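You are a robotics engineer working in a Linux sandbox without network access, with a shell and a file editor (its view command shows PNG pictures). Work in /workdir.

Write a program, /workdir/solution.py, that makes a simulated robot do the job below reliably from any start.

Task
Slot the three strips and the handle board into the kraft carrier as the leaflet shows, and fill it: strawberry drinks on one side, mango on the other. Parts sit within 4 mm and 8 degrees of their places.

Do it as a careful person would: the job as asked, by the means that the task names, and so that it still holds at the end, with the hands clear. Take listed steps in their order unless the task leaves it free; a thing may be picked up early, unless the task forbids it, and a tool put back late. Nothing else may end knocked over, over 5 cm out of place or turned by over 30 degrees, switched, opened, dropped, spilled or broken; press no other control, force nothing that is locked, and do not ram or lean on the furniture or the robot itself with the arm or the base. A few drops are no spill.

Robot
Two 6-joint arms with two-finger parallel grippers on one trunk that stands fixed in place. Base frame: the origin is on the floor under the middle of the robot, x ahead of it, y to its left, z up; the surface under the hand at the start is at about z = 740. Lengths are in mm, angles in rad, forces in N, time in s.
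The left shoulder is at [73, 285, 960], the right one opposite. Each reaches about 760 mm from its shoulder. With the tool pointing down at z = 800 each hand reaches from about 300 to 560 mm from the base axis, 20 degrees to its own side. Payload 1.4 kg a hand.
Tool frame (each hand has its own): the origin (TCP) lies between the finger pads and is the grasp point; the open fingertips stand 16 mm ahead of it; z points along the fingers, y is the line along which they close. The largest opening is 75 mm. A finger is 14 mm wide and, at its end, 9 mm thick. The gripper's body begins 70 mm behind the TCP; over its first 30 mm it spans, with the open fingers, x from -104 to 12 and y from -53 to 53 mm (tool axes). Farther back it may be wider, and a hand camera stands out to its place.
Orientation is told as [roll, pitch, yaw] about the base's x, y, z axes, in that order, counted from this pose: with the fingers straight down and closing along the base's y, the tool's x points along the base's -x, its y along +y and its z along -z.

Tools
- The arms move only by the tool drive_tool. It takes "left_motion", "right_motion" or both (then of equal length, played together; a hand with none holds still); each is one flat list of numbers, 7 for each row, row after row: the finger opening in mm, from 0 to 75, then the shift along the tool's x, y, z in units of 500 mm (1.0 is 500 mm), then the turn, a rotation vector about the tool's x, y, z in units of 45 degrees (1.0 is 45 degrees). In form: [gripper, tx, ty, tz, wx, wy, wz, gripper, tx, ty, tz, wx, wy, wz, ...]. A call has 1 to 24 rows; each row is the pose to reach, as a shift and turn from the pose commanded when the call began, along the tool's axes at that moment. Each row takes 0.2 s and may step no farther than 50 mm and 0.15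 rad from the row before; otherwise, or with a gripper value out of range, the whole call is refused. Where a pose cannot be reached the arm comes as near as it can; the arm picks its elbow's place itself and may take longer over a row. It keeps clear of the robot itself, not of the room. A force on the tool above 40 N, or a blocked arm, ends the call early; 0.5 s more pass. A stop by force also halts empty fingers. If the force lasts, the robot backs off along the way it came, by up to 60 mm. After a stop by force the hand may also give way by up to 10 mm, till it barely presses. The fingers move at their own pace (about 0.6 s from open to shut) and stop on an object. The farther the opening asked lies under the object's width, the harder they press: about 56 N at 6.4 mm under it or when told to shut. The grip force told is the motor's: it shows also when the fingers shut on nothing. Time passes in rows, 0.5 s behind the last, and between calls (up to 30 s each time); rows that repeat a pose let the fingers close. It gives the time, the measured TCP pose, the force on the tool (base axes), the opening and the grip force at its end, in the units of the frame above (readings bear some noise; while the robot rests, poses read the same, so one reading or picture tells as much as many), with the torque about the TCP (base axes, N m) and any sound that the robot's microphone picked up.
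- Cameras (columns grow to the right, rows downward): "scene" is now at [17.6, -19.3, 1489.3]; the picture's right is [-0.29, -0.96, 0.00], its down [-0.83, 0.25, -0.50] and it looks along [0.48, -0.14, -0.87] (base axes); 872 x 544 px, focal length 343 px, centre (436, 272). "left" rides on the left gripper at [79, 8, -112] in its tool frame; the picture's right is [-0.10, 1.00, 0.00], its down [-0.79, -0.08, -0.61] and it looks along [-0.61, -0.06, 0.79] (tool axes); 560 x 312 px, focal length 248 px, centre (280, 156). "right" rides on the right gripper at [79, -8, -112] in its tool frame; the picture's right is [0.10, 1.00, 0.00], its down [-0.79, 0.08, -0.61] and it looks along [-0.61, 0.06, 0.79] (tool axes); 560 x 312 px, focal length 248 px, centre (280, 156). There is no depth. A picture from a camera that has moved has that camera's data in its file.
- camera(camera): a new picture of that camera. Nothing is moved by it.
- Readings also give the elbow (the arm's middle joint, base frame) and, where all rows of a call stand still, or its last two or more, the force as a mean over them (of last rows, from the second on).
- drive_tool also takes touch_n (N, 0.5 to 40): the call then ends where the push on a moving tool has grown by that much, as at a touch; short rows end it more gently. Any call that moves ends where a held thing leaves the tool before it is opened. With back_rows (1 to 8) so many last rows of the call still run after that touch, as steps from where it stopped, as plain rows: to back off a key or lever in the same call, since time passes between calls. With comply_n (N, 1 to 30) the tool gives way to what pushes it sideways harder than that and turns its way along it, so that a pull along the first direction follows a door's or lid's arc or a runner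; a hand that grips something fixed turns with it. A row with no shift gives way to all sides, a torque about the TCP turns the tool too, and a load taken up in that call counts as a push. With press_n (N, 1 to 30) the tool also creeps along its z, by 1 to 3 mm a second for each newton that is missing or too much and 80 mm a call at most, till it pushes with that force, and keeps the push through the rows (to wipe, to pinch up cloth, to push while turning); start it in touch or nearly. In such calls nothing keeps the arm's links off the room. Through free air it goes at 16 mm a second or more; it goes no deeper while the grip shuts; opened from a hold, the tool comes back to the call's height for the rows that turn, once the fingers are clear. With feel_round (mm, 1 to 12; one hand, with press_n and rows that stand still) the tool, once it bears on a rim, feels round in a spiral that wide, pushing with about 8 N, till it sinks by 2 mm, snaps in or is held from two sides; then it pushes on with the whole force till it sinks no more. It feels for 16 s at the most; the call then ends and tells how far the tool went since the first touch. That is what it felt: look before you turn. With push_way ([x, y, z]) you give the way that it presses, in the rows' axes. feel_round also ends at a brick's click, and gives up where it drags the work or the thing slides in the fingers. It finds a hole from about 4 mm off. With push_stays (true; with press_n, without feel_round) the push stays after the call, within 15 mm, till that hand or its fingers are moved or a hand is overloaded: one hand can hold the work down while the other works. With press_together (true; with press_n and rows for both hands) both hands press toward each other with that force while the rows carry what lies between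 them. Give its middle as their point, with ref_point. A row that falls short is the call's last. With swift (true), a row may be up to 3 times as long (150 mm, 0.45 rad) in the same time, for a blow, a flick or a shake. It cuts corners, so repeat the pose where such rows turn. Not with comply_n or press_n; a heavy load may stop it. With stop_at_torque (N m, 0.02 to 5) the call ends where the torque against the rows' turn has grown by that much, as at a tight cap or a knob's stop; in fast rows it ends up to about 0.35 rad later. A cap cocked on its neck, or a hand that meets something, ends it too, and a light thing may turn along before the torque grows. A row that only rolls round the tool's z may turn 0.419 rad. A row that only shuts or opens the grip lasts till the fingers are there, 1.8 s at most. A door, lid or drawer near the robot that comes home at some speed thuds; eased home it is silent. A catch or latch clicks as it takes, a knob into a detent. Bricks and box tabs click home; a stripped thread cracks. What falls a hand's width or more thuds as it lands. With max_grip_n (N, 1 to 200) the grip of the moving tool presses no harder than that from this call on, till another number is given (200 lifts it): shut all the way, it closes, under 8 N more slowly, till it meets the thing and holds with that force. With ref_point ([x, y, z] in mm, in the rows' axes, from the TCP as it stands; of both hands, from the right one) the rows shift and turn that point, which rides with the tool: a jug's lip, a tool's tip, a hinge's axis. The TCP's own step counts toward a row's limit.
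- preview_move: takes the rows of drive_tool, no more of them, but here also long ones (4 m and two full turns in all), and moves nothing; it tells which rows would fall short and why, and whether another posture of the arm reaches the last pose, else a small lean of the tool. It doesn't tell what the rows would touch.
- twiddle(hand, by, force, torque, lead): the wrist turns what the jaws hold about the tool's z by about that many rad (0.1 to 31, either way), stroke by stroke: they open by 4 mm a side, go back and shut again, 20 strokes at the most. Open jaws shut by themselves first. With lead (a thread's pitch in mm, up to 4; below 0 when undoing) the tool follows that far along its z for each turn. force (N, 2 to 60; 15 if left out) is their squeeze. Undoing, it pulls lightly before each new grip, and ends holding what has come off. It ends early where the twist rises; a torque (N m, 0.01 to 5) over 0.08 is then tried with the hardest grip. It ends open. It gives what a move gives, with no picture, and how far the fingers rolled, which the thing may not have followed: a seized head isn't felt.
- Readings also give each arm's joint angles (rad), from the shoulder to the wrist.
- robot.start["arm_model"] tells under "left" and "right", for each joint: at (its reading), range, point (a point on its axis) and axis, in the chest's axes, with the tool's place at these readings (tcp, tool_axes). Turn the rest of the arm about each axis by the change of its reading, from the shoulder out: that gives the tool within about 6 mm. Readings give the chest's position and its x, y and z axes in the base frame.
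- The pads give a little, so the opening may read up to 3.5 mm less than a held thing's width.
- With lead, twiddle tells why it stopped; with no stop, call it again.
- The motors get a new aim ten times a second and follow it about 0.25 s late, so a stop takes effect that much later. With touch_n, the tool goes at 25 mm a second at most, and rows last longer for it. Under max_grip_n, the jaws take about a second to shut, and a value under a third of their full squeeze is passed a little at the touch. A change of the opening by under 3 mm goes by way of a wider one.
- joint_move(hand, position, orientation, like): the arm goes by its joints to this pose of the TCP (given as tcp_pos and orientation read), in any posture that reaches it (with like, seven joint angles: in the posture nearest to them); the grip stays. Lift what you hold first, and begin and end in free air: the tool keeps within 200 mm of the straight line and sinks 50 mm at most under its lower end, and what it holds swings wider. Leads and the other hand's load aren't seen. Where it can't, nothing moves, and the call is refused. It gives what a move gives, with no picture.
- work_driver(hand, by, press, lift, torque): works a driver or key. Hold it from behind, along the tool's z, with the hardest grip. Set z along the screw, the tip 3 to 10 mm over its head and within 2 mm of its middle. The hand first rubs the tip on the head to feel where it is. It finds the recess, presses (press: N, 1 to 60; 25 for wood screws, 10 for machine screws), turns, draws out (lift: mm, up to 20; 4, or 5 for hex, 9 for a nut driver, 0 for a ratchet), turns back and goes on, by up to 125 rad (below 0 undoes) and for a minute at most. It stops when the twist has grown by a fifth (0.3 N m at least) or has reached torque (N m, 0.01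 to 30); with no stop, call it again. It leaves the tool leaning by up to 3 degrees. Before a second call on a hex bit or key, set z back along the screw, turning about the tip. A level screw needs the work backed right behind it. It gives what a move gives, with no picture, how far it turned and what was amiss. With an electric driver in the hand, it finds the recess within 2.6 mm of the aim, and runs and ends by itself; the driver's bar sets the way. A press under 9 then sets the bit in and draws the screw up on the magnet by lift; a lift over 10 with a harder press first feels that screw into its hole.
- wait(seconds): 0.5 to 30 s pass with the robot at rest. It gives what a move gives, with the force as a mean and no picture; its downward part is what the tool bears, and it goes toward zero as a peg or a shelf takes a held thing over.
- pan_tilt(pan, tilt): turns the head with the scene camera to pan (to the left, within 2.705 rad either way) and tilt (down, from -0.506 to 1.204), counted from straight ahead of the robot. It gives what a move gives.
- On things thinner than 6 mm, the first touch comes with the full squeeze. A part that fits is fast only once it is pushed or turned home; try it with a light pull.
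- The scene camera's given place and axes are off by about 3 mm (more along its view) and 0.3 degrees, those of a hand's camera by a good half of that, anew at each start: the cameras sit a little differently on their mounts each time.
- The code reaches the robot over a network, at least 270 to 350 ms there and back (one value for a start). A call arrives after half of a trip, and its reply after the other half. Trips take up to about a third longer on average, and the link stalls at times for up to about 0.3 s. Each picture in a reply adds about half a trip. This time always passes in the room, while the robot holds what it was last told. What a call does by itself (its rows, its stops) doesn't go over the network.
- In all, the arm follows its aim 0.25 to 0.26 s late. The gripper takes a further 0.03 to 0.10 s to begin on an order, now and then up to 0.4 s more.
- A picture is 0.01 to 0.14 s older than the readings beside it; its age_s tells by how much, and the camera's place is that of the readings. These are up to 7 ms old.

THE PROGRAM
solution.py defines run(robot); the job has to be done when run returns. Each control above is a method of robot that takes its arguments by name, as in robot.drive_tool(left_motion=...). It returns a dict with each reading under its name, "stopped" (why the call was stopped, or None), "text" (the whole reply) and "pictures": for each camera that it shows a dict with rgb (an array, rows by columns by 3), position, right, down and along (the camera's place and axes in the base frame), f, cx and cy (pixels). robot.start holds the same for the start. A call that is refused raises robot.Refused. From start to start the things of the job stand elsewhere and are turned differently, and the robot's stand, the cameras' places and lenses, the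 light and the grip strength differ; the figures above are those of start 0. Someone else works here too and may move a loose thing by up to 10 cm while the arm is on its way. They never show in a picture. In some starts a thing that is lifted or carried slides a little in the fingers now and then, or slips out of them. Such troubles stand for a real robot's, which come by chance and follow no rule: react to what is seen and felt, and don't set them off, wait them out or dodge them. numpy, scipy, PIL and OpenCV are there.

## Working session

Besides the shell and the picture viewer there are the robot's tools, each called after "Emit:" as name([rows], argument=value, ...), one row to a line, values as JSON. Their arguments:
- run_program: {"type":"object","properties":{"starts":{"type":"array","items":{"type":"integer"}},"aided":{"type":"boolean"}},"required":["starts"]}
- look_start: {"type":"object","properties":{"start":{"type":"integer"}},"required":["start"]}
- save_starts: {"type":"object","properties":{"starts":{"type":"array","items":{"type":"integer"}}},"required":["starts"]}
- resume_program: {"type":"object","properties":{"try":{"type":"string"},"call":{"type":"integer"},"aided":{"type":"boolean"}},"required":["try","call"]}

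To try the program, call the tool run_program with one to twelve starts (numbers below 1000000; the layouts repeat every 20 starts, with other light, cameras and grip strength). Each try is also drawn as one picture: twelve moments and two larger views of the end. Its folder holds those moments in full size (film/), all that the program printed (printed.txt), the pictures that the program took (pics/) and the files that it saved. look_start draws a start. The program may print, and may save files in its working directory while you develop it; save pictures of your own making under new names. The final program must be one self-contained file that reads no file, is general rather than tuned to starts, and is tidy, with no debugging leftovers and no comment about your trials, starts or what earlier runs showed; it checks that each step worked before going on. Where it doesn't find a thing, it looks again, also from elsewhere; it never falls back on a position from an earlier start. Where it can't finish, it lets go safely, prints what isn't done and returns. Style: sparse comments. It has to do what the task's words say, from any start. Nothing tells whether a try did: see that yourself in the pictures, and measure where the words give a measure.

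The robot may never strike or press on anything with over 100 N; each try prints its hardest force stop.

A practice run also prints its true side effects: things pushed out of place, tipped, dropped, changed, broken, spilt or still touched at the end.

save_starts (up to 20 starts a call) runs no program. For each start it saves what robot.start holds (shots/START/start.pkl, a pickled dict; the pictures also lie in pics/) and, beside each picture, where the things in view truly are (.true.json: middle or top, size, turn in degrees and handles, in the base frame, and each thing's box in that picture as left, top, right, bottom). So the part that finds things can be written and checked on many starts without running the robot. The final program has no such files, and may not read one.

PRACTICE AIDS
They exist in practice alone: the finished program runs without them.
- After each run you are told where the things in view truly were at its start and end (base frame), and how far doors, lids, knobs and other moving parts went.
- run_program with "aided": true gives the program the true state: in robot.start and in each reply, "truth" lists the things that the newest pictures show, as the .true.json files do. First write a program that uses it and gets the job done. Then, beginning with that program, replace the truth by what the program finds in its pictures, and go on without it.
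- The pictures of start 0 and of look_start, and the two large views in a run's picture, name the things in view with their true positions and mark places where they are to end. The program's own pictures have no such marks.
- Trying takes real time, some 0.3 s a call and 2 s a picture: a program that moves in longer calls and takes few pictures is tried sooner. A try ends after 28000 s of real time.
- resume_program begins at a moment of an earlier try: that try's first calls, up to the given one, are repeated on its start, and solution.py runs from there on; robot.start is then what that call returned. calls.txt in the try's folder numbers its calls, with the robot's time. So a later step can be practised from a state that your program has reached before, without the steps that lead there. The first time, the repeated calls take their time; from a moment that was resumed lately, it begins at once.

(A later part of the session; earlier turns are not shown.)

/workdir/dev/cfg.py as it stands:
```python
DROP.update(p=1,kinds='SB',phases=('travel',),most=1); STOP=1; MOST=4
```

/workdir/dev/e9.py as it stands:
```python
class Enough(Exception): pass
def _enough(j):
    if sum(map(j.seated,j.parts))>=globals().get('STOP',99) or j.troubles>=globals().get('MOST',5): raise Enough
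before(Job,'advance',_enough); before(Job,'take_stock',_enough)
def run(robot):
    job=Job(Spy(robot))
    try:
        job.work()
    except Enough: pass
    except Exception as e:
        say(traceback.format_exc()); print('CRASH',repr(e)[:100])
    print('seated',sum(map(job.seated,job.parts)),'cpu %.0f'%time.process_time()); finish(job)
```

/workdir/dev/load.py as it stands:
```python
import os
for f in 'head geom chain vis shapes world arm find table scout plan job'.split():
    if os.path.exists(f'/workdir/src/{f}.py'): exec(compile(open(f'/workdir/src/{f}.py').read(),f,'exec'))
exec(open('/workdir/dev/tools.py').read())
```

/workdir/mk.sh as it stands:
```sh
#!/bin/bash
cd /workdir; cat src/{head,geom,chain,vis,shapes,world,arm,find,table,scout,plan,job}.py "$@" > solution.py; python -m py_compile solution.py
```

```bash
cd /workdir; cat src/scout.py src/plan.py
```

```text
ON_TABLE, UPRIGHT = spread_of(8, 8, .2, .1, .1, 4), spread_of(8, 8, .2, .1, .1, .01)
NUDGED, SHOVED, SHOVED_ROUND = spread_of(1, 1, 0, 0, 0, .6), spread_of(8, 8, 0, 0, 0, 4), spread_of(8, 8, 0, 0, 0, 0)
Region = namedtuple('Region', 'shape T')


def fallen(body):
    return body.T[2, 2] < np.cos(np.radians(12))


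def anyhow(body, mm, degrees):
    """The covariance of a pose that is equally unsure every way."""
    spin = 0 if body.shape is BOTTLE else degrees
    return spread_of(mm, mm, mm, degrees, degrees, spin, about=pose(body.shape.middle))


class Scout(Station):
    """Knows the things of the job and their places, and finds them again when they have moved or fallen."""

    def __init__(self, robot):
        super().__init__(robot)
        self.holders = self.carrier, self.rack, self.stand = self.thing(CARRIER), self.thing(RACK), self.thing(STAND)
        self.leaflets = [self.thing(LEAFLET) for _ in range(2)]
        self.strips, self.board = [self.thing(STRIP) for _ in range(3)], self.thing(BOARD)
        self.bottles = {flavour: [self.thing(BOTTLE) for _ in range(4)] for flavour in FLAVOURS}
        self.cards = [*self.strips, self.board]
        self.colours = {card: 'brown' for card in self.cards}
        self.colours.update({bottle: flavour for flavour in FLAVOURS for bottle in self.bottles[flavour]})
        self.parts = list(self.colours)
        self.slots = {STRIP: (self.rack, [pose((0, y, FLOOR)) for y in RACK_Y]), BOARD: (self.stand, [pose(Z * FLOOR)])}
        for card, T in zip(self.cards, self.slots[STRIP][1] + self.slots[BOARD][1]):
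            card.put(T, spread_of(1.5, .3, .2, 2, .2, .3), self.slots[card.shape][0])
        self.calibrated, self.near_side = [], None

    def seats(self, part):
        """Where the part may go, in the carrier's frame."""
        if part is self.board:
            return [pose(Z * FLOOR, turn(Z * a)) for a in (0, np.pi)]
        if part.shape is STRIP:
            return [pose((SLOTS_X[self.strips.index(part)], 0, FLOOR), turn(Z * a)) for a in (np.pi / 2, -np.pi / 2)]
        if self.near_side is None:
            self.near_side = -1 if self.carrier.T[0, 1] > 0 else 1
        side = self.near_side * (1 if self.colours[part] == FLAVOURS[0] else -1)
        return [pose((x, side * CELLS_Y, FLOOR)) for x in CELLS_X]

    def vacant(self, places, holder, part):
        taken = [other.local[:3, 3] for other in self.whole(holder)[1] if other.shape is part.shape and other is not part]
        return [T for T in places if all(np.linalg.norm(p - T[:3, 3]) > 15 for p in taken)]

    def open_seats(self, part):
        return self.vacant(self.seats(part), self.carrier, part)

    def seated(self, part):
        if not part.known or part.parent is not self.carrier:
            return False
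        if part.shape is STRIP and self.seated(self.board):
            return True
        level = np.cos(np.radians(7))
        return any(np.linalg.norm(T[:3, 3]) < 3.5 and T[2, 2] > level and (part.shape is BOTTLE or T[0, 0] > level)
                   for T in (inverse(seat) @ part.local for seat in self.seats(part)))

    def set_down(self, body, T):
        body.put(flat(*T[:2, 3], yaw_of(T)), UPRIGHT if body.shape is BOTTLE else ON_TABLE)

    def survey(self):
        """Checks on everything in a picture from the head, and looks in it for what is missing."""
        for arm in self.arms:
            self.park(arm)
        view = self.look()
        if not self.leaflets[0].known:
            for leaflet, fit in zip(self.leaflets, find_leaflets(view)):
                self.set_down(leaflet, fit.T)
        for holder in self.holders:
            self.find_holder(view, holder)
        for part in self.parts:
            loose = part.parent in (None, self.carrier) and not self.seated(part)
            if part.known and part.shape is BOTTLE and not fallen(part) and part.parent not in self.arms:
                part.known = capped(view, self.colours[part], part.T, [] if loose else self.standing([part]))
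            if part.known and loose:
                part.known = bool(self.measure(view, part, .55))
        self.find_drinks(view)
        return view

    def turn_head(self):
        self.robot.pan_tilt(pan=self.random.uniform(-.45, .25), tilt=self.random.uniform(1.0, 1.15))
        self.head.loosen(spread_of(.5, .5, .5, .1, .1, .1))

    def find_holder(self, view, body):
        shape, parts = self.whole(body)
        others = [other for other in self.standing(parts) if other[0] is not BOTTLE]
        if not body.known:
            self.set_down(body, find_brown(view, shape, NEAR, FAR, -np.pi / 2, others).T)
        else:
            there = body.T[:2, 3]
            fit = find_brown(view, shape, there - 130, there + 130, yaw_of(body.T), others)
            if fit.score > refine(view, shape, body.T, body.T, loose_root(), others, (3, 2)).score + 3:
                self.set_down(body, fit.T)
            else:
                body.loosen(NUDGED * 4)
        body.known = bool(self.measure(view, body, .4, shape=shape, but=parts))

    def find_drinks(self, view):
        """Looks for the missing drinks among what stands on the table."""
        found = find_bottles(view, self.standing())
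        for flavour, bottles in self.bottles.items():
            fits = [fit for kind, fit in found if kind == flavour and fit.share > .58]
            for bottle, fit in zip([b for b in bottles if not b.known], fits):
                self.set_down(bottle, fit.T)
                self.measure(view, bottle)

    def find_holders(self):
        """Has the hands look for a carrier, rack or stand that the head did not find."""
        for holder in self.holders:
            needed = holder is self.carrier or any(card.parent is holder for card in self.cards)
            for arm in self.arms:
                if needed and not holder.known and self.face(arm, Region(CARRIER, flat(380, 100 * arm.side, 0)), (300, 420)):
                    self.find_holder(self.look(arm), holder)
            if needed and not holder.known:
                raise Trouble('the carrier, the rack or the stand is not to be seen')

    def usual_places(self, part):
        """The vacant slots and cells that a part may have dropped into."""
        if part.shape is BOTTLE:
            cells = [pose((x, y, FLOOR)) for x in CELLS_X for y in (-CELLS_Y, CELLS_Y)]
            return [self.carrier.T @ T for T in self.vacant(cells, self.carrier, part)]
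        holder, slots = self.slots[part.shape]
        return [holder.T @ T for T in self.vacant(slots, holder, part)] + [self.carrier.T @ self.seats(part)[0]]

    def find_part(self, part, overview):
        """Looks for a part that has fallen or is hidden: from the head, then closely from several places."""
        last = np.clip(part.T[:2, 3], (270, -380), (480, 220))
        regions = [flat(*last, np.pi / 2), self.carrier.T, *(flat(*last + self.random.uniform(-90, 90, 2), 1) for _ in range(2))]
        views, guesses, aim = [overview], self.usual_places(part), np.zeros(3)
        while len(views) < 8:
            fit = find_fallen(views, part.shape, self.colours[part], self.standing(), guesses, self.random)
            part.put(fit.T, anyhow(part, 2, 2.5))
            middle = apply(fit.T, part.shape.middle)
            aimed, plain = np.linalg.norm(middle - aim) < 30, fit.share > .75 and fit.count > 50
            if len(views) > 1 and (aimed or plain) and fit.count > 25 and self.measure(views[-1], part, .56):
                if (np.abs(apply(inverse(self.carrier.T), middle)[:2]) < (89, 46)).all():
                    part.hand_to(self.carrier)
                return
            if fit.share > .45 and not aimed:
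                target, aim, guesses = part, middle, guesses + [fit.T]
            else:
                part.known, target = False, Region(CARRIER, regions.pop(0)) if regions else None
            arms = sorted(self.arms, key=lambda arm: self.random.normal(-arm.side * target.T[1, 3], 100)) if target else []
            arm = next((arm for arm in arms if self.face(arm, target, (190, 310))), None)
            part.known = False
            if arm:
                views.append(self.arrive(arm))
                self.take_in(views[-1])
                if part.shape is BOTTLE:
                    self.find_drinks(views[-1])
            if part.known or not target:
                return

    def calibrate(self, arm):
        """Finds the hand's camera on its mount from the fingers, and the joints' errors from the things."""
        for _ in range(3):
            if self.face(arm, self.carrier, (270, 380), 29):
                view = self.look(arm, masked=False)
                if arm.grip > 60:
                    self.measure(view, arm.fingers, shape=finger_shape(arm.width))
                self.mask(view)
                if self.locate(view):
                    self.take_in(view)
                    self.calibrated.append(arm)
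                    return
        raise Trouble(f'the {arm.hand} camera does not find the things')

    def face(self, arm, body, distances=(170, 280), margin=25.0):
        """Brings the hand's camera to a new place with a good view of the body; returns whether there is one."""
        self.park(self.other(arm))
        points = apply(body.T, body.shape.lines[::len(body.shape.lines) // 12, 0])
        T = self.viewpoint(arm, points, lambda view: self.sharpness(view, body), distances, margin, stay=False)
        if T is not None:
            self.travel(arm, T)
        return T is not None

    def arrive(self, arm):
        """A first picture after a long way."""
        view = self.look(arm)
        self.locate(view)
        return view

    def see_whole(self, view, body, need, jolt=None):
        """Measures the cards that stand in a thing, as each may lean, and then all of it together."""
        for part in self.whole(body)[1][1:]:
            if part.shape is not BOTTLE:
                self.measure(view, part, .62)
        shape, parts = self.whole(body)
        return self.measure(view, body, need, jolt, shape, parts)

    def see(self, view, body):
        """Makes sure of a thing's place; returns whether it is in the picture's field at all."""
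        shape, parts = self.whole(body)
        if len(view.marks(shape, body.T, self.standing(parts))[0]) < 35:
            return False
        jolt = anyhow(body, 4, 4) if fallen(body) else SHOVED_ROUND if body.shape is BOTTLE else SHOVED
        if self.see_whole(view, body, .5 if body.shape is BOTTLE else .47, jolt) is False:
            body.known = body in self.holders
            raise Trouble('a thing is not where it was')
        return True

    def take_in(self, view, but=()):
        """Measures whatever else the picture shows well."""
        for thing in self.things:
            if thing.known and thing.parent is None and thing.shape is not LEAFLET and thing not in but:
                U = view.pixels(apply(thing.T, thing.shape.middle))
                if view.open_at(U) and np.linalg.norm(thing.T[:3, 3] - view.T[:3, 3]) < 400:
                    self.see_whole(view, thing, .65)

    def see_load(self, view, part):
        """Makes sure of how a part sits in the fingers."""
        before, slide = part.local, spread_of(3, .2, 3, .5, 6, .5, about=inverse(part.local) @ pose(Z * 8))
        if all(self.measure(view, part, .42, jolt) is False for jolt in (slide, 6 * slide + anyhow(part, 1, 2))):
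            raise Trouble('the part in the fingers is not as it should be')
        if np.linalg.norm(unstep(inverse(before) @ part.local)[3:]) > .12:
            raise Trouble('a part has turned in the fingers')


TILTS, SWINGS = np.radians(np.arange(-14, 57, 7)), np.radians(np.arange(-105, 106, 15))
USELESS = -50.0


def heading(T):
    """Which way a hand faces."""
    return np.arctan2(-T[0, 1], T[1, 1])


def backed(T, height):
    """Poses of the hand drawn back upward, within the plane of its pads."""
    out, y = np.array(T), T[..., :3, 1]
    out[..., :3, 3] += height * unit(Z - y * y[..., 2:])
    return out


def span(shape, grip):
    """How wide a part is between the fingers."""
    if shape is BOTTLE:
        return 24.8 if grip[2, 3] > 70 else 38.4
    return CARD if abs(grip[1, 1]) > .7 else 54.0


def opening(width):
    """How far the fingers open on their way to a part that is so wide."""
    return width + (19.5 if width == CARD else 13 if 30 < width < 50 else 17)


def cap_grip(tilt):
    """The hand's pose on a bottle's cap, with the fingertips just clear of its shoulder."""
    overlap = np.maximum((7.2 - 7 * np.abs(np.sin(tilt))) / np.cos(tilt), 3)
    return hand_pose((0, 0, 81.7), 0, tilt) @ pose(vector(1, 0, overlap - 14.5))


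def top_grips(shape, places=None):
    """Grips on a card's top edge, and how well each is liked."""
    height, usual = (51, (10,)) if shape is STRIP else (106, (-35, -18, 0, 15))
    flip, tilt, along = np.reshape(np.meshgrid((0, np.pi), np.arange(-10, 71, 5), places or usual), (3, -1))
    return spun(flip) @ hand_pose(vector(along, 0, height), 0, np.radians(tilt)), -abs(tilt - 12) / 10 - abs(along) / 25


def bottle_holds(draw):
    """Random grips on a bottle's cap, from which it can go straight to its place, and round its body."""
    yield spun(draw(0, 2 * np.pi)) @ cap_grip(draw(TILTS[0], TILTS[-1])), 6
    yield spun(draw(0, 2 * np.pi)) @ hand_pose(Z * 50, 0, draw(.87, 1.0)) @ pose(Z * -3), -2
    for _ in range(3):
        height, tilt, back = draw(8, 56), draw(.7, 2.5), draw(3, 9)
        grips = spun(draw(0, 2 * np.pi)) @ hand_pose(vector(0, 0, height), 0, tilt * np.sign(draw(-1, 1)))
        yield grips @ pose(vector(0, 0, -back)), -6 - abs(height - 40) / 7 - 3 * abs(tilt - np.pi / 2) - back / 2


def card_holds(shape, draw):
    """Random pinches of a card's top, ends and foot, and grips across it for when it lies flat."""
    end, flip = shape.lines[..., 0].max(), lambda: spun(np.pi * (draw(0, 1) < .5))
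    grips, liking = top_grips(shape, (-24, -12, 0, 12, 24))
    yield grips, liking + 6
    side = np.sign(draw(-1, 1))
    yield flip() @ hand_pose(vector(side * (end - 3), 0, draw(14, 40)), 0, draw(-.9, .9) - side * np.pi / 2), -1
    yield flip() @ hand_pose(vector(draw(-30, 30), 0, 3), 0, np.pi + draw(-.6, .6)), -1
    along, tilt, depth = draw(14, 34) if shape is STRIP else draw(68, 77), draw(-.3, .5), np.maximum(draw(-10, 6), -.5)
    across = pose(vector(along * side, 0, 27), turn(X * np.pi / 2)) @ hand_pose(vector(0, 0, -depth), 0) @ flip()
    grips = flip() @ across @ pose(vector(0, 0, -5 * abs(tilt)), turn(vector(0, -tilt, 0))) @ pose(Z * -15)
    yield grips, np.minimum(depth, 3) - 10 * abs(tilt) - 4


class Planner(Scout):
    """Chooses hands, grips and places. Grips are poses of the hand in the part's frame."""

    def __init__(self, robot):
        super().__init__(robot)
        self.cell, self.troubles, self.snags = None, 0, []

    def rate(self, arm, poses, rise, width, but=()):
        """How good each pose of the hand is, by its room to the joints' limits and to the things.

        Poses like those that have failed count less, and after a trouble chance has a say too.
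        """
        q, room = arm.solve(np.concatenate([poses, backed(poses, rise)]))
        room, value = room.reshape(2, -1).min(0), np.full(len(poses), -99.0)
        good = np.flatnonzero(room > .02)
        if len(good):
            free = self.clearance(arm, q[good], width, but)[:, 0]
            value[good] = np.where(free > 1, 25 * np.minimum(room[good], .2) + .4 * np.minimum(free, 10), -99)
        for snag in self.snags:
            value -= 8 * (np.linalg.norm((poses - snag)[:, :3] * (1, 1, 1, 1 / 40), axis=(1, 2)) < .8)
        return value + self.random.normal(0, .3 * min(self.troubles, 4), len(value))

    def rate_seats(self, arm, part, seats, grips):
        """How good each seat is with each grip."""
        poses = np.array([self.carrier.T @ seat @ G for seat in seats for G in grips])
        width, but = (34, [part]) if part.shape is BOTTLE else (12, [part, self.carrier, *self.strips])
        return self.rate(arm, poses, 68, width, but).reshape(len(seats), -1)

    def plan_card(self, card):
        """The worth of the best way to take an upright card straight to its place, the hand for it and its grip."""
        grips, liking = top_grips(card.shape)
        options = []
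        for arm in self.arms:
            value = self.rate(arm, card.T @ grips, 30, 22, [card]) + liking
            value += self.rate_seats(arm, card, self.open_seats(card), grips).max(0)
            options.append((value.max(), arm, grips[value.argmax()]))
        return max(options, key=lambda option: option[0])

    def plan_rescue(self, part, T, least=USELESS):
        """The same for getting any hold of a part that lies or leans at T, with grips liked at least so well."""
        draw = lambda low, high: self.random.uniform(low, high, 2000 if part.shape is BOTTLE else 300)
        options = [(-99, None, None)]
        for grips, liking in bottle_holds(draw) if part.shape is BOTTLE else card_holds(part.shape, draw):
            poses = T @ grips
            slant = np.abs(poses[:, 2, 1])
            liking = liking - (12 if part.shape is BOTTLE else 2) * slant
            k = np.flatnonzero((poses[:, 2, 2] < -.5) & (slant < (.38 if part.shape is BOTTLE else .85)) & (liking > least))
            for arm in self.arms if len(k) else ():
                value = self.rate(arm, poses[k], 40, opening(span(part.shape, grips[0])), [part]) + liking[k]
                options.append((value.max(), arm, grips[k[value.argmax()]]))
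        return max(options, key=lambda option: option[0])

    def cap_grips(self, T, rise, width, but):
        """For each hand and tilt, how good the best heading is for holding a bottle at T, and that grip."""
        worths, best = [], []
        for arm in self.arms:
            grips = spun(arm.bearing(T) - yaw_of(T) + SWINGS) @ cap_grip(TILTS)[:, None]
            value = self.rate(arm, T @ grips.reshape(-1, 4, 4), rise, width, but).reshape(len(TILTS), -1)
            value -= .5 * np.abs(SWINGS) + 2 * np.abs(TILTS - .25)[:, None]
            worths.append(value.max(1))
            best.append(grips[np.arange(len(TILTS)), value.argmax(1)])
        return np.concatenate(worths), np.concatenate(best)

    def plan_bottle(self, bottles):
        """Which of these upright bottles of one flavour to take next, the hand for it and its grip; or None."""
        cells = self.open_seats(bottles[0])
        if not cells:
            return None
        picks = [self.cap_grips(b.T, 50, 42, [b]) for b in bottles]
        places = [self.cap_grips(self.carrier.T @ cell, 70, 34, bottles)[0] for cell in cells]
        total = np.array([[pick[0] + place for place in places] for pick in picks])
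        i, j = max(zip(*linear_sum_assignment(-total.max(2))), key=lambda pair: total[pair].max())
        k = total[i, j].argmax()
        if total[i, j, k] < USELESS:
            i, k = np.unravel_index(np.argmax([pick[0] for pick in picks]), (len(picks), 2 * len(TILTS)))
        self.cell = cells[j]
        return (bottles[i], self.arms[k // len(TILTS)], picks[i][1][k]) if picks[i][0][k] > USELESS else None

    def plan_any(self, part):
        value, arm, grip = (-99, None, None) if part.shape is BOTTLE or fallen(part) else self.plan_card(part)
        if value < USELESS:
            value, arm, grip = self.plan_rescue(part, part.T)
        return (part, arm, grip) if value > USELESS else None

    def choices(self):
        """Plans for the next part, the most pressing first: what lies in the carrier, the cards, the drinks."""
        waiting = [part for part in self.parts if not self.seated(part)]
        yield from (self.plan_any(part) for part in waiting if part.known and part.parent is self.carrier)
        if waiting[0].shape is not BOTTLE:
            if waiting[0].known:
                yield self.plan_any(waiting[0])
            return
        for bottles in self.bottles.values():
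            bottles = [b for b in bottles if b.known and b in waiting]
            if not all(map(fallen, bottles)):
                yield self.plan_bottle([b for b in bottles if not fallen(b)])
            yield from map(self.plan_any, bottles)

    def due(self, part):
        return all(map(self.seated, self.cards[:self.parts.index(part)]))

    def plan_seat(self, arm):
        """The seat for what the hand holds, as it now sits in the fingers; or None."""
        part, seats, grip, liking = arm.load, self.open_seats(arm.load), inverse(arm.load.local), 0
        if not seats or not self.due(part) or grip[2, 3] < 2 * part.shape.middle[2] - 14:
            return None
        if part.shape is BOTTLE:
            ahead = arm.bearing(self.carrier.T) - yaw_of(self.carrier.T) - heading(grip)
            swings, meant = np.radians(np.arange(-110, 111, 5)), seats[0] if self.cell is None else self.cell
            liking = np.ravel([-.5 * np.abs(swings) - 20 * (not np.allclose(cell, meant)) for cell in seats])
            seats = [cell @ spun(ahead + a) for cell in seats for a in swings]
        value = self.rate_seats(arm, part, seats, [grip])[:, 0] + liking
        return seats[value.argmax()] if value.max() > USELESS else None

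    def clear_spots(self, view, radius):
        """Spots on the table with nothing but its bare top round them."""
        spots, disc = grid((240, -420), (540, 320), 12.0), grid((-4, -4), (4, 4), 1) / 4
        disc = np.pad(radius * disc[np.linalg.norm(disc, axis=1) <= 1], ((0, 0), (0, 1)))
        spots = spots[lookup(view, view.tints['table'], on_table(spots)[:, None] + disc).min(1) > .3]
        for shape, T in self.standing([arm.load for arm in self.arms]):
            spots = spots[gap(shape, T, on_table(spots, 15)) > radius + 6]
        return spots

    def onward(self, part, T, cells):
        """How well a part could be taken on from the pose T; cells tells how each cap grip suits the carrier."""
        if T[2, 2] < .9:
            return self.plan_rescue(part, T, -4 if part.shape is BOTTLE else USELESS)[0]
        return 30 + (self.cap_grips(T, 50, 42, [part])[0] + cells).max() if part.shape is BOTTLE else -15

    def plan_rest(self, arm):
        """A pose on the table for what the hand holds, from which it can best be taken on; or None."""
        part, grip, options, cells = arm.load, inverse(arm.load.local), [(-200, None)], np.full(2 * len(TILTS), -20)
        if part.shape is BOTTLE:
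            rests = [pose(R=turn(Y * a)) @ spun(-heading(grip)) for a in (0, np.pi / 2, -np.pi / 2)]
            for cell in self.open_seats(part):
                cells = np.maximum(cells, self.cap_grips(self.carrier.T @ cell, 70, 34, [part])[0])
        else:
            rests = [pose(R=turn(X * a)) for a in (0, np.pi / 2, -np.pi / 2)]
        view = self.survey()
        for rest in rests:
            spots = self.clear_spots(view, 28 if part.shape is BOTTLE and rest[2, 2] > .9 else part.shape.radius)
            if (rest @ grip)[2, 2] > -.4 or not len(spots):
                continue
            rest = pose(np.r_[-apply(rest, part.shape.middle)[:2], part.shape.depth(rest[None, :3, :3])]) @ rest
            spots = self.random.choice(spots, 1200)
            poses = pose(on_table(spots)) @ spun(self.random.uniform(-np.pi, np.pi, len(spots))) @ rest
            value = self.rate(arm, raised(poses, 2) @ grip, 50, opening(arm.span), [part])
            value -= np.linalg.norm(spots - (350, 0), axis=1) / 150
            options += [(value[k] + self.onward(part, poses[k], cells), poses[k])
                        for k in np.argsort(-value)[:150:5] if value[k] > USELESS]
        return max(options, key=lambda option: option[0])[1]

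    def plan_hand_over(self, giver):
        """A pose in the open for the card that the hand holds, and the other hand's grip on its top edge; or None."""
        card, taker, held = giver.load, self.other(giver), inverse(giver.load.local)
        grips, value = top_grips(card.shape, (-24, -12, 12) if card.shape is STRIP else None)
        between = apart(carried(grips, hand_balls(22)), carried(held[None], hand_balls(giver.span)))
        value += np.maximum(self.rate_seats(taker, card, self.seats(card), grips).max(0), -20)
        value += .4 * np.minimum(between, 40) - 99 * (between < 20)
        options = [(USELESS, None)]
        for k in np.argsort(-value)[:12:2]:
            poses = np.tile(np.eye(4), (8000, 1, 1))
            poses[:, :3, :3] = Rotation.from_quat(self.random.normal(size=(8000, 4))).as_matrix()
            poses[:, :3, 3] = self.random.uniform((290, -90, 930), (410, 90, 1010), (8000, 3)) - poses[:, :3, :3] @ card.shape.middle
            mine, its = (poses @ held)[:, :3, 2], (poses @ grips[k])[:, :3, 2]
            poses = poses[(np.maximum(mine[:, 2], its[:, 2]) < -.2) & ((its - mine)[:, 1] * giver.side > 0)]
            if value[k] < USELESS or not len(poses):
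                continue
            given, room = giver.solve(poses @ held)
            worth = value[k] + 25 * np.minimum(room, .25) - 99 * (room < .08)
            for distance, need in ((0, 12), (100, self.MARGIN + 28)):
                q, room = taker.solve(poses @ grips[k] @ pose(Z * -distance))
                bulks = [np.delete(arm.bulk(arm.as_read(at)), np.s_[15:21] if distance == 0 else [], 1)[:, 3:]
                         for arm, at in ((giver, given), (taker, q))]
                worth += 12 * np.minimum(room, .25) - 99 * ((room < .08) | (apart(*bulks) < need))
            options.append((worth.max(), (poses[worth.argmax()], grips[k])))
        return max(options, key=lambda option: option[0])[1]
```

```bash
cd /workdir; cat src/job.py
```

```text
STAGES = {STRIP: (50, 40, 32, 12, -2), BOARD: (58, 40, 30, 20, 10, -2), BOTTLE: (59, 48, 38, 20, -1)}


class Job(Planner):
    """The handling: every step is checked, and a Trouble leads to a new look at the whole table."""

    def pick(self, part, arm, grip):
        holder = part.parent
        arm.span = span(part.shape, grip)
        arm.grip = opening(arm.span)
        self.travel(arm, backed(part.T @ grip, self.headroom(arm, part.T @ grip, 30, 55)))
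        for height in (16, 0):
            view = self.arrive(arm) if height else self.look(arm)
            self.see(view, holder or part)
            if holder and part.shape is BOTTLE:
                self.see(view, part)
            self.take_in(view, [holder or part])
            goal = backed(part.T @ grip, height)
            if not arm.settle(goal, 2.5 if height else 1.3) or arm.miss(goal) > 6 + height / 4:
                self.snags.append(part.T @ grip)
                raise Trouble('the hand does not get to a part')
        if arm.span > 50:
            arm.slide(part.T @ grip @ pose(Z * 4), free=False)
        arm.jaws(0)
        if not arm.holding():
            self.snags.append(part.T @ grip)
            part.known = False
            raise Trouble('the fingers missed a part')
        self.take(arm, part)
        arm.slide(raised(arm.T, self.headroom(arm, arm.T, 25, 75)), 12)
        self.check_load(arm)
        self.see_load(self.look(arm), part)

    def take(self, arm, part):
        """Notes that the part now rides in the fingers; a pinched card is squared up between their pads."""
        part.hand_to(arm)
        arm.load, arm.setbacks, L = part, 0, part.local
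        if arm.span == CARD:
            R = turn(np.cross(L[:3, 1], Y * np.sign(L[1, 1]))) @ L[:3, :3]
            pinch = inverse(L)[:3, 3] * (1, 0, 1)
            part.loosen(spread_of(.4, 20, .4, 20, .6, 20, about=pose(pinch)))
            part.tie(arm, pose(-R @ pinch, R), sigmas(99, .15, 99, .25, 99, .25))
        else:
            spin = 0 if part.shape is BOTTLE else 1.5
            part.loosen(spread_of(1, 1, .5, 1.5, 1.5, spin, about=pose(apply(inverse(L), Z * 8))))
        arm.unsettle(.5)

    def watch(self, arm, part, seat):
        """Has the other hand look at the part and the carrier from the side; returns that hand in a list, if it can."""
        other, rim = self.other(arm), np.c_[rectangle(100, 80), np.full(4, RIM)]
        points = np.vstack([apply(part.T, part.shape.lines[::5, 0]), apply(self.carrier.T, rim)])
        alike = [] if part.shape is BOTTLE else [(block_shape(178, 91, RIM), self.carrier.T)]
        worth = lambda view: self.sharpness(view, part, alike) + .5 * self.sharpness(view, self.carrier)
        arm.ahead = arm.chain.solve([self.aim(part, seat, height) for height in (0, 45)], arm.q)[0]
        T = self.viewpoint(other, points, worth, (200, 380), stay=not self.troubles)
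        arm.ahead = []
        if T is None:
            self.park(other)
            return []
        if other.miss(T) > 1:
            self.travel(other, T)
        self.sight(part, [self.arrive(other)])
        return [other]

    def unsure(self, part):
        """The doubt in where the part's foot is over the carrier."""
        J = part.against(self.carrier)[:2]
        return np.sqrt(np.linalg.eigvalsh(J @ self.belief.P @ J.T)[-1])

    def sight(self, part, views):
        seen = [self.see(view, self.carrier) for view in views]
        for view in views:
            self.see_load(view, part)
        return any(seen)

    def aim(self, part, seat, height, aside=0.0):
        return self.carrier.T @ pose((0, aside * np.sign(seat[1, 3]), height)) @ seat @ inverse(part.local)

    def off(self, part, seat):
        return unstep(inverse(self.carrier.T @ seat) @ part.T)

    def line_up(self, arm, part, seat, height, eyes):
        within = 1.3 if part.shape is BOTTLE else .9
        for _ in range(4):
            arm.settle(self.aim(part, seat, height), within, point=part.local[:3, 3], rise=.3)
            self.check_load(arm)
            if not self.sight(part, [self.look(eye) for eye in eyes]):
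                raise Trouble('no camera sees the carrier')
            d = self.off(part, seat)
            if np.abs(d[:2]).max() < 1.3 * within and np.abs(d[3:]).max() < .025 * within:
                break

    def lower(self, arm, part, seat, heights):
        """Lowers the part from stage to stage; returns whether nothing held it up."""
        for height in heights:
            for _ in range(2):
                ran = arm.slide(self.aim(part, seat, height), 5, free=False)
                self.check_load(arm)
                if not ran:
                    return False
                if self.off(part, seat)[2] < max(height + 3, 1.8):
                    break
            else:
                return self.off(part, seat)[2] < 7
        return True

    def approach(self, arm, part, seat):
        """The pose over the seat to come to first: high, and clear of what stands in the carrier."""
        hover, asides = STAGES[part.shape][0], (10, 20, 30) if part.shape is BOTTLE else (0,)
        shifts = np.array([(hover + up, aside) for up in range(6, 60, 8) for aside in asides])
        poses = np.array([self.aim(part, seat, *shift) for shift in shifts])
        q, room = arm.solve(poses)
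        value = np.minimum(self.clearance(arm, q)[:, 0], 16) + shifts @ (.1, -.1) + 100 * np.minimum(room, .06)
        return poses[(value - 99 * (room < 0)).argmax()]

    def jostle(self):
        self.carrier.loosen(NUDGED)
        for part in self.whole(self.carrier)[1][1:]:
            part.loosen(spread_of(.1, .1, 0, .5, 0, 0))

    def insert(self, arm, part, seat):
        """Puts the part into its seat; returns the hands whose cameras watched."""
        hover, *stages = STAGES[part.shape]
        self.travel(arm, self.approach(arm, part, seat))
        blind = not self.sight(part, [self.arrive(arm)])
        if blind:
            self.watch(arm, part, seat)
        arm.slide(self.aim(part, seat, hover + 6, 4), 15)
        self.check_load(arm)
        eyes = [arm]
        if blind or part.shape is not BOTTLE or self.unsure(part) > 1.2:
            eyes += self.watch(arm, part, seat)
        for _ in range(5):
            self.line_up(arm, part, seat, hover, eyes)
            done = self.lower(arm, part, seat, stages)
            self.jostle()
            if done:
                self.sight(part, [self.look(eyes[-1])])
                if np.abs(self.off(part, seat)[:3]).max() < 8:
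                    return eyes
            part.loosen(spread_of(.3, .1, .5, .2, 1, .2, about=inverse(part.local)))
            arm.slide(raised(arm.T, hover - self.off(part, seat)[2]), 8, free=False)
            self.check_load(arm)
            self.sight(part, [self.look(eye) for eye in eyes])
        raise Trouble('a part would not go in')

    def let_go(self, arm, wider):
        arm.slide(arm.T, free=False)
        arm.jaws(arm.span + wider)
        arm.load = None
        arm.unsettle(.5)

    def release(self, arm, part, seat, eyes):
        self.let_go(arm, 9.2 if part.shape is BOTTLE else 11.5)
        play = spread_of(.8, .8, .5, 1, 1, .01) if part.shape is BOTTLE else spread_of(.6, .25, 1, .7, .7, .3)
        part.put(seat, play, self.carrier)
        self.jostle()
        arm.slide(raised(arm.T, self.headroom(arm, arm.T, 30, 60)), 12)
        view = self.look(eyes[-1])
        self.see(view, self.carrier)
        if self.measure(view, part, .42, spread_of(1, 1, 8, 2, 3, .01)) is False:
            part.known = False
            raise Trouble('a part is not in its place')

    def set_aside(self, arm):
        """Puts what the hand holds down on a bare spot, so that it can be taken with another grip."""
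        part, T = arm.load, self.plan_rest(arm)
        if T is None:
            raise Trouble('there is no spot to put a part down on')
        self.travel(arm, raised(T @ inverse(part.local), 50))
        view = self.arrive(arm)
        self.take_in(view)
        self.see_load(view, part)
        for height in (8, -2):
            arm.slide(raised(T @ inverse(part.local), height), 8, free=height > 0)
            self.check_load(arm)
        self.let_go(arm, opening(arm.span) - arm.span)
        if fallen(part):
            part.put(part.T, anyhow(part, 2, 2))
        else:
            self.set_down(part, part.T)
            part.known = part.shape is BOTTLE
        arm.slide(raised(arm.T, self.headroom(arm, arm.T, 30, 70)), 12)

    def hand_over(self, giver, T, grip):
        """Holds the card out at T, where the other hand takes it with that grip."""
        card, taker = giver.load, self.other(giver)
        self.park(taker)
        self.travel(giver, T @ inverse(card.local))
        taker.span, taker.grip = CARD, 22.0
        self.travel(taker, card.T @ grip @ pose(Z * -100))
        for distance in (55, 22, 0):
            self.check_load(giver)
            for arm in self.arms:
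                self.see_load(self.look(arm), card)
            goal = card.T @ grip @ pose(Z * -distance)
            if taker.miss(goal) > 80:
                raise Trouble('the hands do not get to each other')
            taker.settle(goal, 1.3 + distance / 20)
        if taker.miss(card.T @ grip) > 5:
            taker.slide(taker.T @ pose(Z * -50))
            raise Trouble('the hands do not get to each other')
        taker.jaws(0)
        if not taker.holding():
            raise Trouble('the fingers missed a part')
        self.take(taker, card)
        self.let_go(giver, 17)
        giver.slide(giver.T @ pose(Z * -70), 15)
        self.check_load(taker)
        self.see_load(self.look(taker), card)

    def deliver(self, arm):
        """Takes what the hand holds to its place or, where that grip won't do, a step nearer to it."""
        part, seat = arm.load, self.plan_seat(arm) if arm.setbacks < 3 else None
        if seat is not None:
            self.release(arm, part, seat, self.insert(arm, part, seat))
        elif part.shape is not BOTTLE and self.due(part) and arm.setbacks < 5 and (plan := self.plan_hand_over(arm)):
            self.hand_over(arm, *plan)
        else:
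            self.set_aside(arm)

    def advance(self):
        """Does the next step of the job; returns False when none is left."""
        holding = [arm for arm in self.arms if arm.load]
        if holding:
            self.deliver(holding[0])
        elif all(map(self.seated, self.parts)):
            return False
        elif plan := next(filter(None, self.choices()), None):
            self.pick(*plan)
        else:
            raise Trouble('the next part is not to be seen, or out of reach')
        return True

    def withdraw(self, arm):
        """Takes the hand straight up out of whatever it was doing."""
        arm.ahead = []
        arm.jaws(arm.grip)
        if arm.load and not arm.holding():
            arm.load.hand_to(None)
            arm.load.known, arm.load = False, None
        if not arm.load and arm.grip == 0:
            arm.jaws(min(arm.span + 12, 75))
        if arm.T[2, 3] < CLUTTER + 60:
            above = raised(arm.T, self.headroom(arm, arm.T, 10, np.clip(CLUTTER + 30 - arm.T[2, 3], 70, 130)))
            if arm.slide(above, 12):
                arm.settle(above, 8)

    def take_stock(self):
        for arm in self.arms:
            self.withdraw(arm)
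            if self.troubles % 3 == 2 and arm in self.calibrated:
                arm.doubt(.2)
                self.calibrated.remove(arm)
        if self.troubles > 1:
            self.turn_head()
        view = self.survey()
        self.find_holders()
        for arm in self.arms[::-1]:
            if arm not in self.calibrated:
                self.calibrate(arm)
        for part in self.parts:
            if not part.known:
                self.find_part(part, view)
        self.clutter = Clutter(view, self.standing())

    def work(self):
        """Goes through the job, taking stock of the table at first, after any trouble and at the end."""
        steps, most, fresh_look = 0, 0, True
        while self.troubles < 9 and steps < 30:
            try:
                if fresh_look:
                    self.take_stock()
                if self.advance():
                    fresh_look = False
                elif fresh_look:
                    return
                else:
                    fresh_look = True
            except (Trouble, self.robot.Refused, np.linalg.LinAlgError) as trouble:
                print('Looking again:', trouble)
                self.troubles, fresh_look = self.troubles + 1, True
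                for arm in self.arms:
                    arm.setbacks += 1
            steps, done = steps + 1, sum(map(self.seated, self.parts))
            if done > most:
                self.troubles, self.snags, steps, most = 0, [], 0, done

    def finish(self):
        """Leaves the hands empty and clear, and tells what is not done."""
        for arm in self.arms:
            try:
                self.withdraw(arm)
                if arm.load:
                    self.set_aside(arm)
                self.park(arm)
            except (Trouble, self.robot.Refused):
                if arm.load:
                    arm.slide(raised(arm.T, TABLE - arm.T[2, 3]), 5, free=False, touch_n=10)
                    self.let_go(arm, 17)
                    self.withdraw(arm)
        names = ['first strip', 'second strip', 'third strip', 'handle board']
        names += [f'a {flavour} drink' for flavour in FLAVOURS for _ in range(4)]
        undone = [name for name, part in zip(names, self.parts) if not self.seated(part)]
        print('Not in place: ' + ', '.join(undone) if undone else 'The carrier is built and filled.')


def run(robot):
    job = Job(robot)
    try:
        job.work()
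    finally:
        job.finish()
```

```bash
cd /workdir; cp -r src old/src_f; python - <<'E'
import re
p='src/scout.py'; s=open(p).read()
s=s.replace("        while len(views) < 8:\n            fit = find_fallen","        for _ in range(8):\n            fit = find_fallen")
open(p,'w').write(s)
E
./mk.sh; wc solution.py
```

```text
  2205  13729 109299 solution.py
```

Emit:
run_program(starts=[28])

```text
start 28: the program ran to its end; ended at 802 s after 400 calls; force stops 0; side effects: none; picture: runs/026_start28/film.png
truly, at the start (base frame, mm): kraft drinks carrier middle [442.0, 12.0, 765.0], turned -104.0 degrees; cross strip middle [370.0, 185.0, 771.0], turned -90.0 degrees; cross strip middle [415.0, 185.0, 771.0], turned -90.0 degrees; cross strip middle [460.0, 185.0, 771.0], turned -90.0 degrees; handle board middle [537.0, 130.0, 798.0], turned -90.0 degrees; strawberry drink middle [356.0, -133.0, 782.0], turned -98.0 degrees; strawberry drink middle [511.0, -127.0, 782.0], turned -108.0 degrees; strawberry drink middle [395.0, -269.0, 782.0], turned -12.0 degrees; strawberry drink middle [434.0, -139.0, 782.0], turned 119.0 degrees; mango drink middle [544.0, -60.0, 782.0], turned 92.0 degrees; mango drink middle [358.0, -193.0, 782.0], turned 28.0 degrees; mango drink middle [422.0, -204.0, 782.0], turned 168.0 degrees; mango drink middle [468.0, -280.0, 782.0], turned 174.0 degrees; double-sided tape roll middle [395.0, -375.0, 752.0], turned -90.0 degrees; narrow hub middle [515.0, -400.0, 793.0], turned -90.0 degrees; tape dispenser middle [424.0, -540.0, 785.0], turned -90.0 degrees
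truly, at the end (base frame, mm): kraft drinks carrier middle [440.0, 10.0, 765.0], turned -104.0 degrees; cross strip middle [451.0, 52.0, 771.0], turned -14.0 degrees; cross strip middle [440.0, 10.0, 771.0], turned -14.0 degrees; cross strip middle [429.0, -32.0, 771.0], turned -14.0 degrees; handle board middle [440.0, 10.0, 798.0], turned -105.0 degrees; strawberry drink middle [437.0, 77.0, 786.0], turned -100.0 degrees; strawberry drink middle [403.0, -48.0, 786.0], turned -100.0 degrees; strawberry drink middle [415.0, -7.0, 786.0], turned 19.0 degrees; strawberry drink middle [425.0, 35.0, 786.0], turned 156.0 degrees; mango drink middle [479.0, 68.0, 786.0], turned 90.0 degrees; mango drink middle [447.0, -57.0, 786.0], turned -23.0 degrees; mango drink middle [466.0, 26.0, 786.0], turned 143.0 degrees; mango drink middle [456.0, -18.0, 786.0], turned 160.0 degrees; double-sided tape roll middle [395.0, -375.0, 752.0], turned -90.0 degrees; tape dispenser middle [424.0, -540.0, 785.0], turned -90.0 degrees; narrow hub middle [515.0, -400.0, 793.0], turned -90.0 degrees
truly, parts that move: light switch rocker turns from -7 (shut) to 7 (open) degrees: 7 at the start, 7 to 7 on the way, 7 at the end
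The carrier is built and filled.
```

View /workdir/runs/026_start28/film.png

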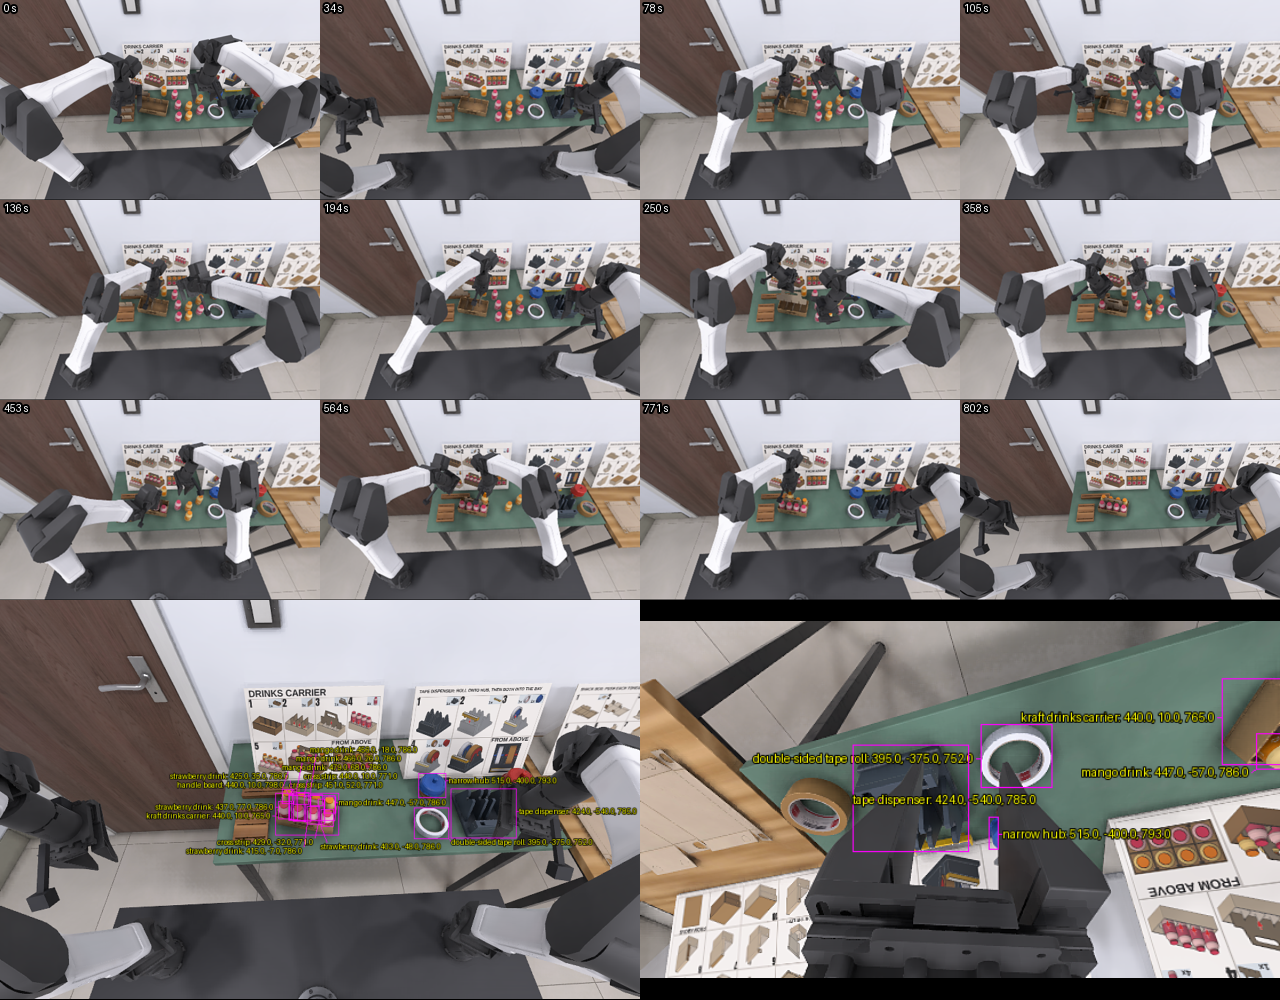

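```bash
cd /workdir; ls runs/026_start28 | head; cp solution.py old/fallback1.py; cat dev/st.sh; ./mk.sh dev/harness.py dev/drop.py dev/cfg.py dev/e9.py
```

```text
calls.txt
film
film.png
pics
printed.txt
solution.py
#!/bin/bash
for d in /workdir/runs/$1*; do echo "## ${d##*/}"; grep -E '^(====|TROUBLE|DROP|  FALLEN|  rescue|Traceback|[A-Za-z]*Error)| look .* scene' $d/trace.txt | awk '/ look /{l=$2;next} /FALLEN/{print $0,"@"l;next} {print}' | sed -e 's/  */ /g' -e 's/==== //' -e "s/np.str_//" | cut -c1-140 | awk '/^(PICK|INSERT)/{printf "%s %s %s; ",$1,$2,substr($3,1,1);next}{print}'; echo; done
```

Emit:
run_program(starts=[27], aided=true)

```text
start 27: the program ran to its end; ended at 332 s after 73 calls; force stops 0; side effects: none; picture: runs/027_start27/film.png
truly, at the start (base frame, mm): kraft drinks carrier middle [320.0, -19.0, 765.0], turned -91.0 degrees; cross strip middle [270.0, 135.0, 771.0], turned -90.0 degrees; cross strip middle [315.0, 135.0, 771.0], turned -90.0 degrees; cross strip middle [360.0, 135.0, 771.0], turned -90.0 degrees; handle board middle [437.0, 80.0, 798.0], turned -90.0 degrees; strawberry drink middle [223.0, -109.0, 782.0], turned -74.0 degrees; strawberry drink middle [316.0, -300.0, 782.0], turned -25.0 degrees; strawberry drink middle [245.0, -193.0, 782.0], turned 112.0 degrees; strawberry drink middle [384.0, -352.0, 782.0], turned -175.0 degrees; mango drink middle [417.0, -78.0, 782.0], turned -116.0 degrees; mango drink middle [469.0, -308.0, 782.0], turned -31.0 degrees; mango drink middle [325.0, -214.0, 782.0], turned -76.0 degrees; mango drink middle [387.0, -215.0, 782.0], turned -177.0 degrees; double-sided tape roll middle [295.0, -425.0, 752.0], turned -90.0 degrees; narrow hub middle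 [415.0, -450.0, 793.0], turned -90.0 degrees; leaflet middle [565.0, -37.0, 873.0], turned -93.0 degrees
truly, at the end (base frame, mm): kraft drinks carrier middle [320.0, -19.0, 765.0], turned -91.0 degrees; cross strip middle [322.0, 32.0, 796.0], turned -12.0 degrees; cross strip middle [315.0, 135.0, 771.0], turned -90.0 degrees; cross strip middle [360.0, 135.0, 771.0], turned -90.0 degrees; handle board middle [437.0, 80.0, 798.0], turned -90.0 degrees; strawberry drink middle [223.0, -109.0, 782.0], turned -74.0 degrees; strawberry drink middle [316.0, -300.0, 782.0], turned -25.0 degrees; strawberry drink middle [245.0, -193.0, 782.0], turned 112.0 degrees; strawberry drink middle [384.0, -352.0, 782.0], turned -175.0 degrees; mango drink middle [417.0, -78.0, 782.0], turned -116.0 degrees; mango drink middle [469.0, -308.0, 782.0], turned -31.0 degrees; mango drink middle [325.0, -214.0, 782.0], turned -76.0 degrees; mango drink middle [387.0, -215.0, 782.0], turned -177.0 degrees; double-sided tape roll middle [295.0, -425.0, 752.0], turned -90.0 degrees; narrow hub middle [415.0, -450.0, 793.0], turned -90.0 degrees; tape dispenser middle [324.0, -590.0, 785.0], turned -90.0 degrees
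inject travel call 21
Looking again: a part slipped out of the fingers
Looking again: the next part is not to be seen, or out of reach
Looking again: the next part is not to be seen, or out of reach
Looking again: the next part is not to be seen, or out of reach
seated 0 cpu 155
```

```bash
cd /workdir; dev/st.sh 027; cat dev/ov2.py; python dev/ov2.py 2>&1 | tail -1; grep -n "look" runs/027*/trace.txt | tail -30
```

```text
## 027_start27
DROP (('travel'), 0.713576510730321) 12 18
 FALLEN STRIP brown 1 [317.2 23.3 770.9] axis [0. 0. 1.] 0.33/15 truth off 27 cpu 2 @6
 FALLEN STRIP brown 2 [352.4 -18.3 769.6] axis [-0.1 0. -1. ] 0.59/73 truth off 64 cpu 9 @6
 FALLEN STRIP brown 3 [354.3 -61.2 774.3] axis [ 0.1 0. -1. ] 0.73/61 truth off 101 cpu 12 @6
 FALLEN STRIP brown 4 [355.2 -60.8 772. ] axis [ 0.2 0. -1. ] 0.75/58 truth off 101 cpu 12 @6
 FALLEN STRIP brown 1 [298.2 153.4 777.9] axis [ 0.1 -0.9 -0.4] 0.71/34 truth off 26 cpu 3 @10
 FALLEN STRIP brown 2 [301. 140.8 773.3] axis [-0. 1. -0.2] 0.43/73 truth off 15 cpu 6 @10
 FALLEN STRIP brown 3 [306.4 159.2 759.1] axis [ 0. -1. 0.] 0.51/66 truth off 28 cpu 12 @10
 FALLEN STRIP brown 4 [349.2 -13.1 790. ] axis [ 0. -0.1 -1. ] 0.40/56 truth off 53 cpu 11 @10
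 FALLEN STRIP brown 5 [349. -13.1 787.2] axis [ 0.1 0. -1. ] 0.53/41 truth off 53 cpu 9 @10
 FALLEN STRIP brown 6 [351.7 -15.5 790.7] axis [ 0.1 -0.1 -1. ] 0.27/87 truth off 56 cpu 12 @10
 FALLEN STRIP brown 7 [354.1 -12.9 773.4] axis [ 0. 0. -1.] 0.67/64 truth off 60 cpu 14 @10

exec(open('/workdir/dev/load.py').read())
sc=float(sys.argv[1]); ims=[]; cache={}
for a in sys.argv[2:]:
    run,st,i=a.split(':'); k='runs/%03d_start%s'%(int(run),st); P=cache.get(k) or cache.setdefault(k,pics('/workdir/'+k))
    v=view_of(P[int(i.rstrip('r'))]); im=overlay(v,[] if a.endswith('r') else v.items(),sc*560/v.size[0] if v.hand=='scene' else sc,1.4,not a.endswith('r')); cv2.putText(im,a,(5,25),0,.8,(255,255,0),2); ims.append(im)
mont(ims,'/workdir/tmp/a.png',2 if len(ims)>1 and sc<2.2 else 1,1)
IndexError: list index out of range
5: look 0 scene call 5
18: look 1 right call 8
29: look 2 left call 13
44: look 3 left call 15
54: look 4 left call 17
64: look 5 left call 21
72: look 6 scene call 28
86: look 7 left call 30
98: look 8 right call 33
110: look 9 right call 35
122: look 10 scene call 42
136: look 11 right call 45
151: look 12 left call 50
161: look 13 left call 52
173: look 14 right call 55
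185: look 15 left call 59
194: look 16 left call 61
209: look 17 right call 65
221: look 18 right call 67
236: look 19 scene call 73
```

```bash
cd /workdir; python dev/ov2.py 1.4 27:27:7r 27:27:8r 27:27:9r 27:27:14r 27:27:15r 27:27:17r
```

```text
(no output)
```

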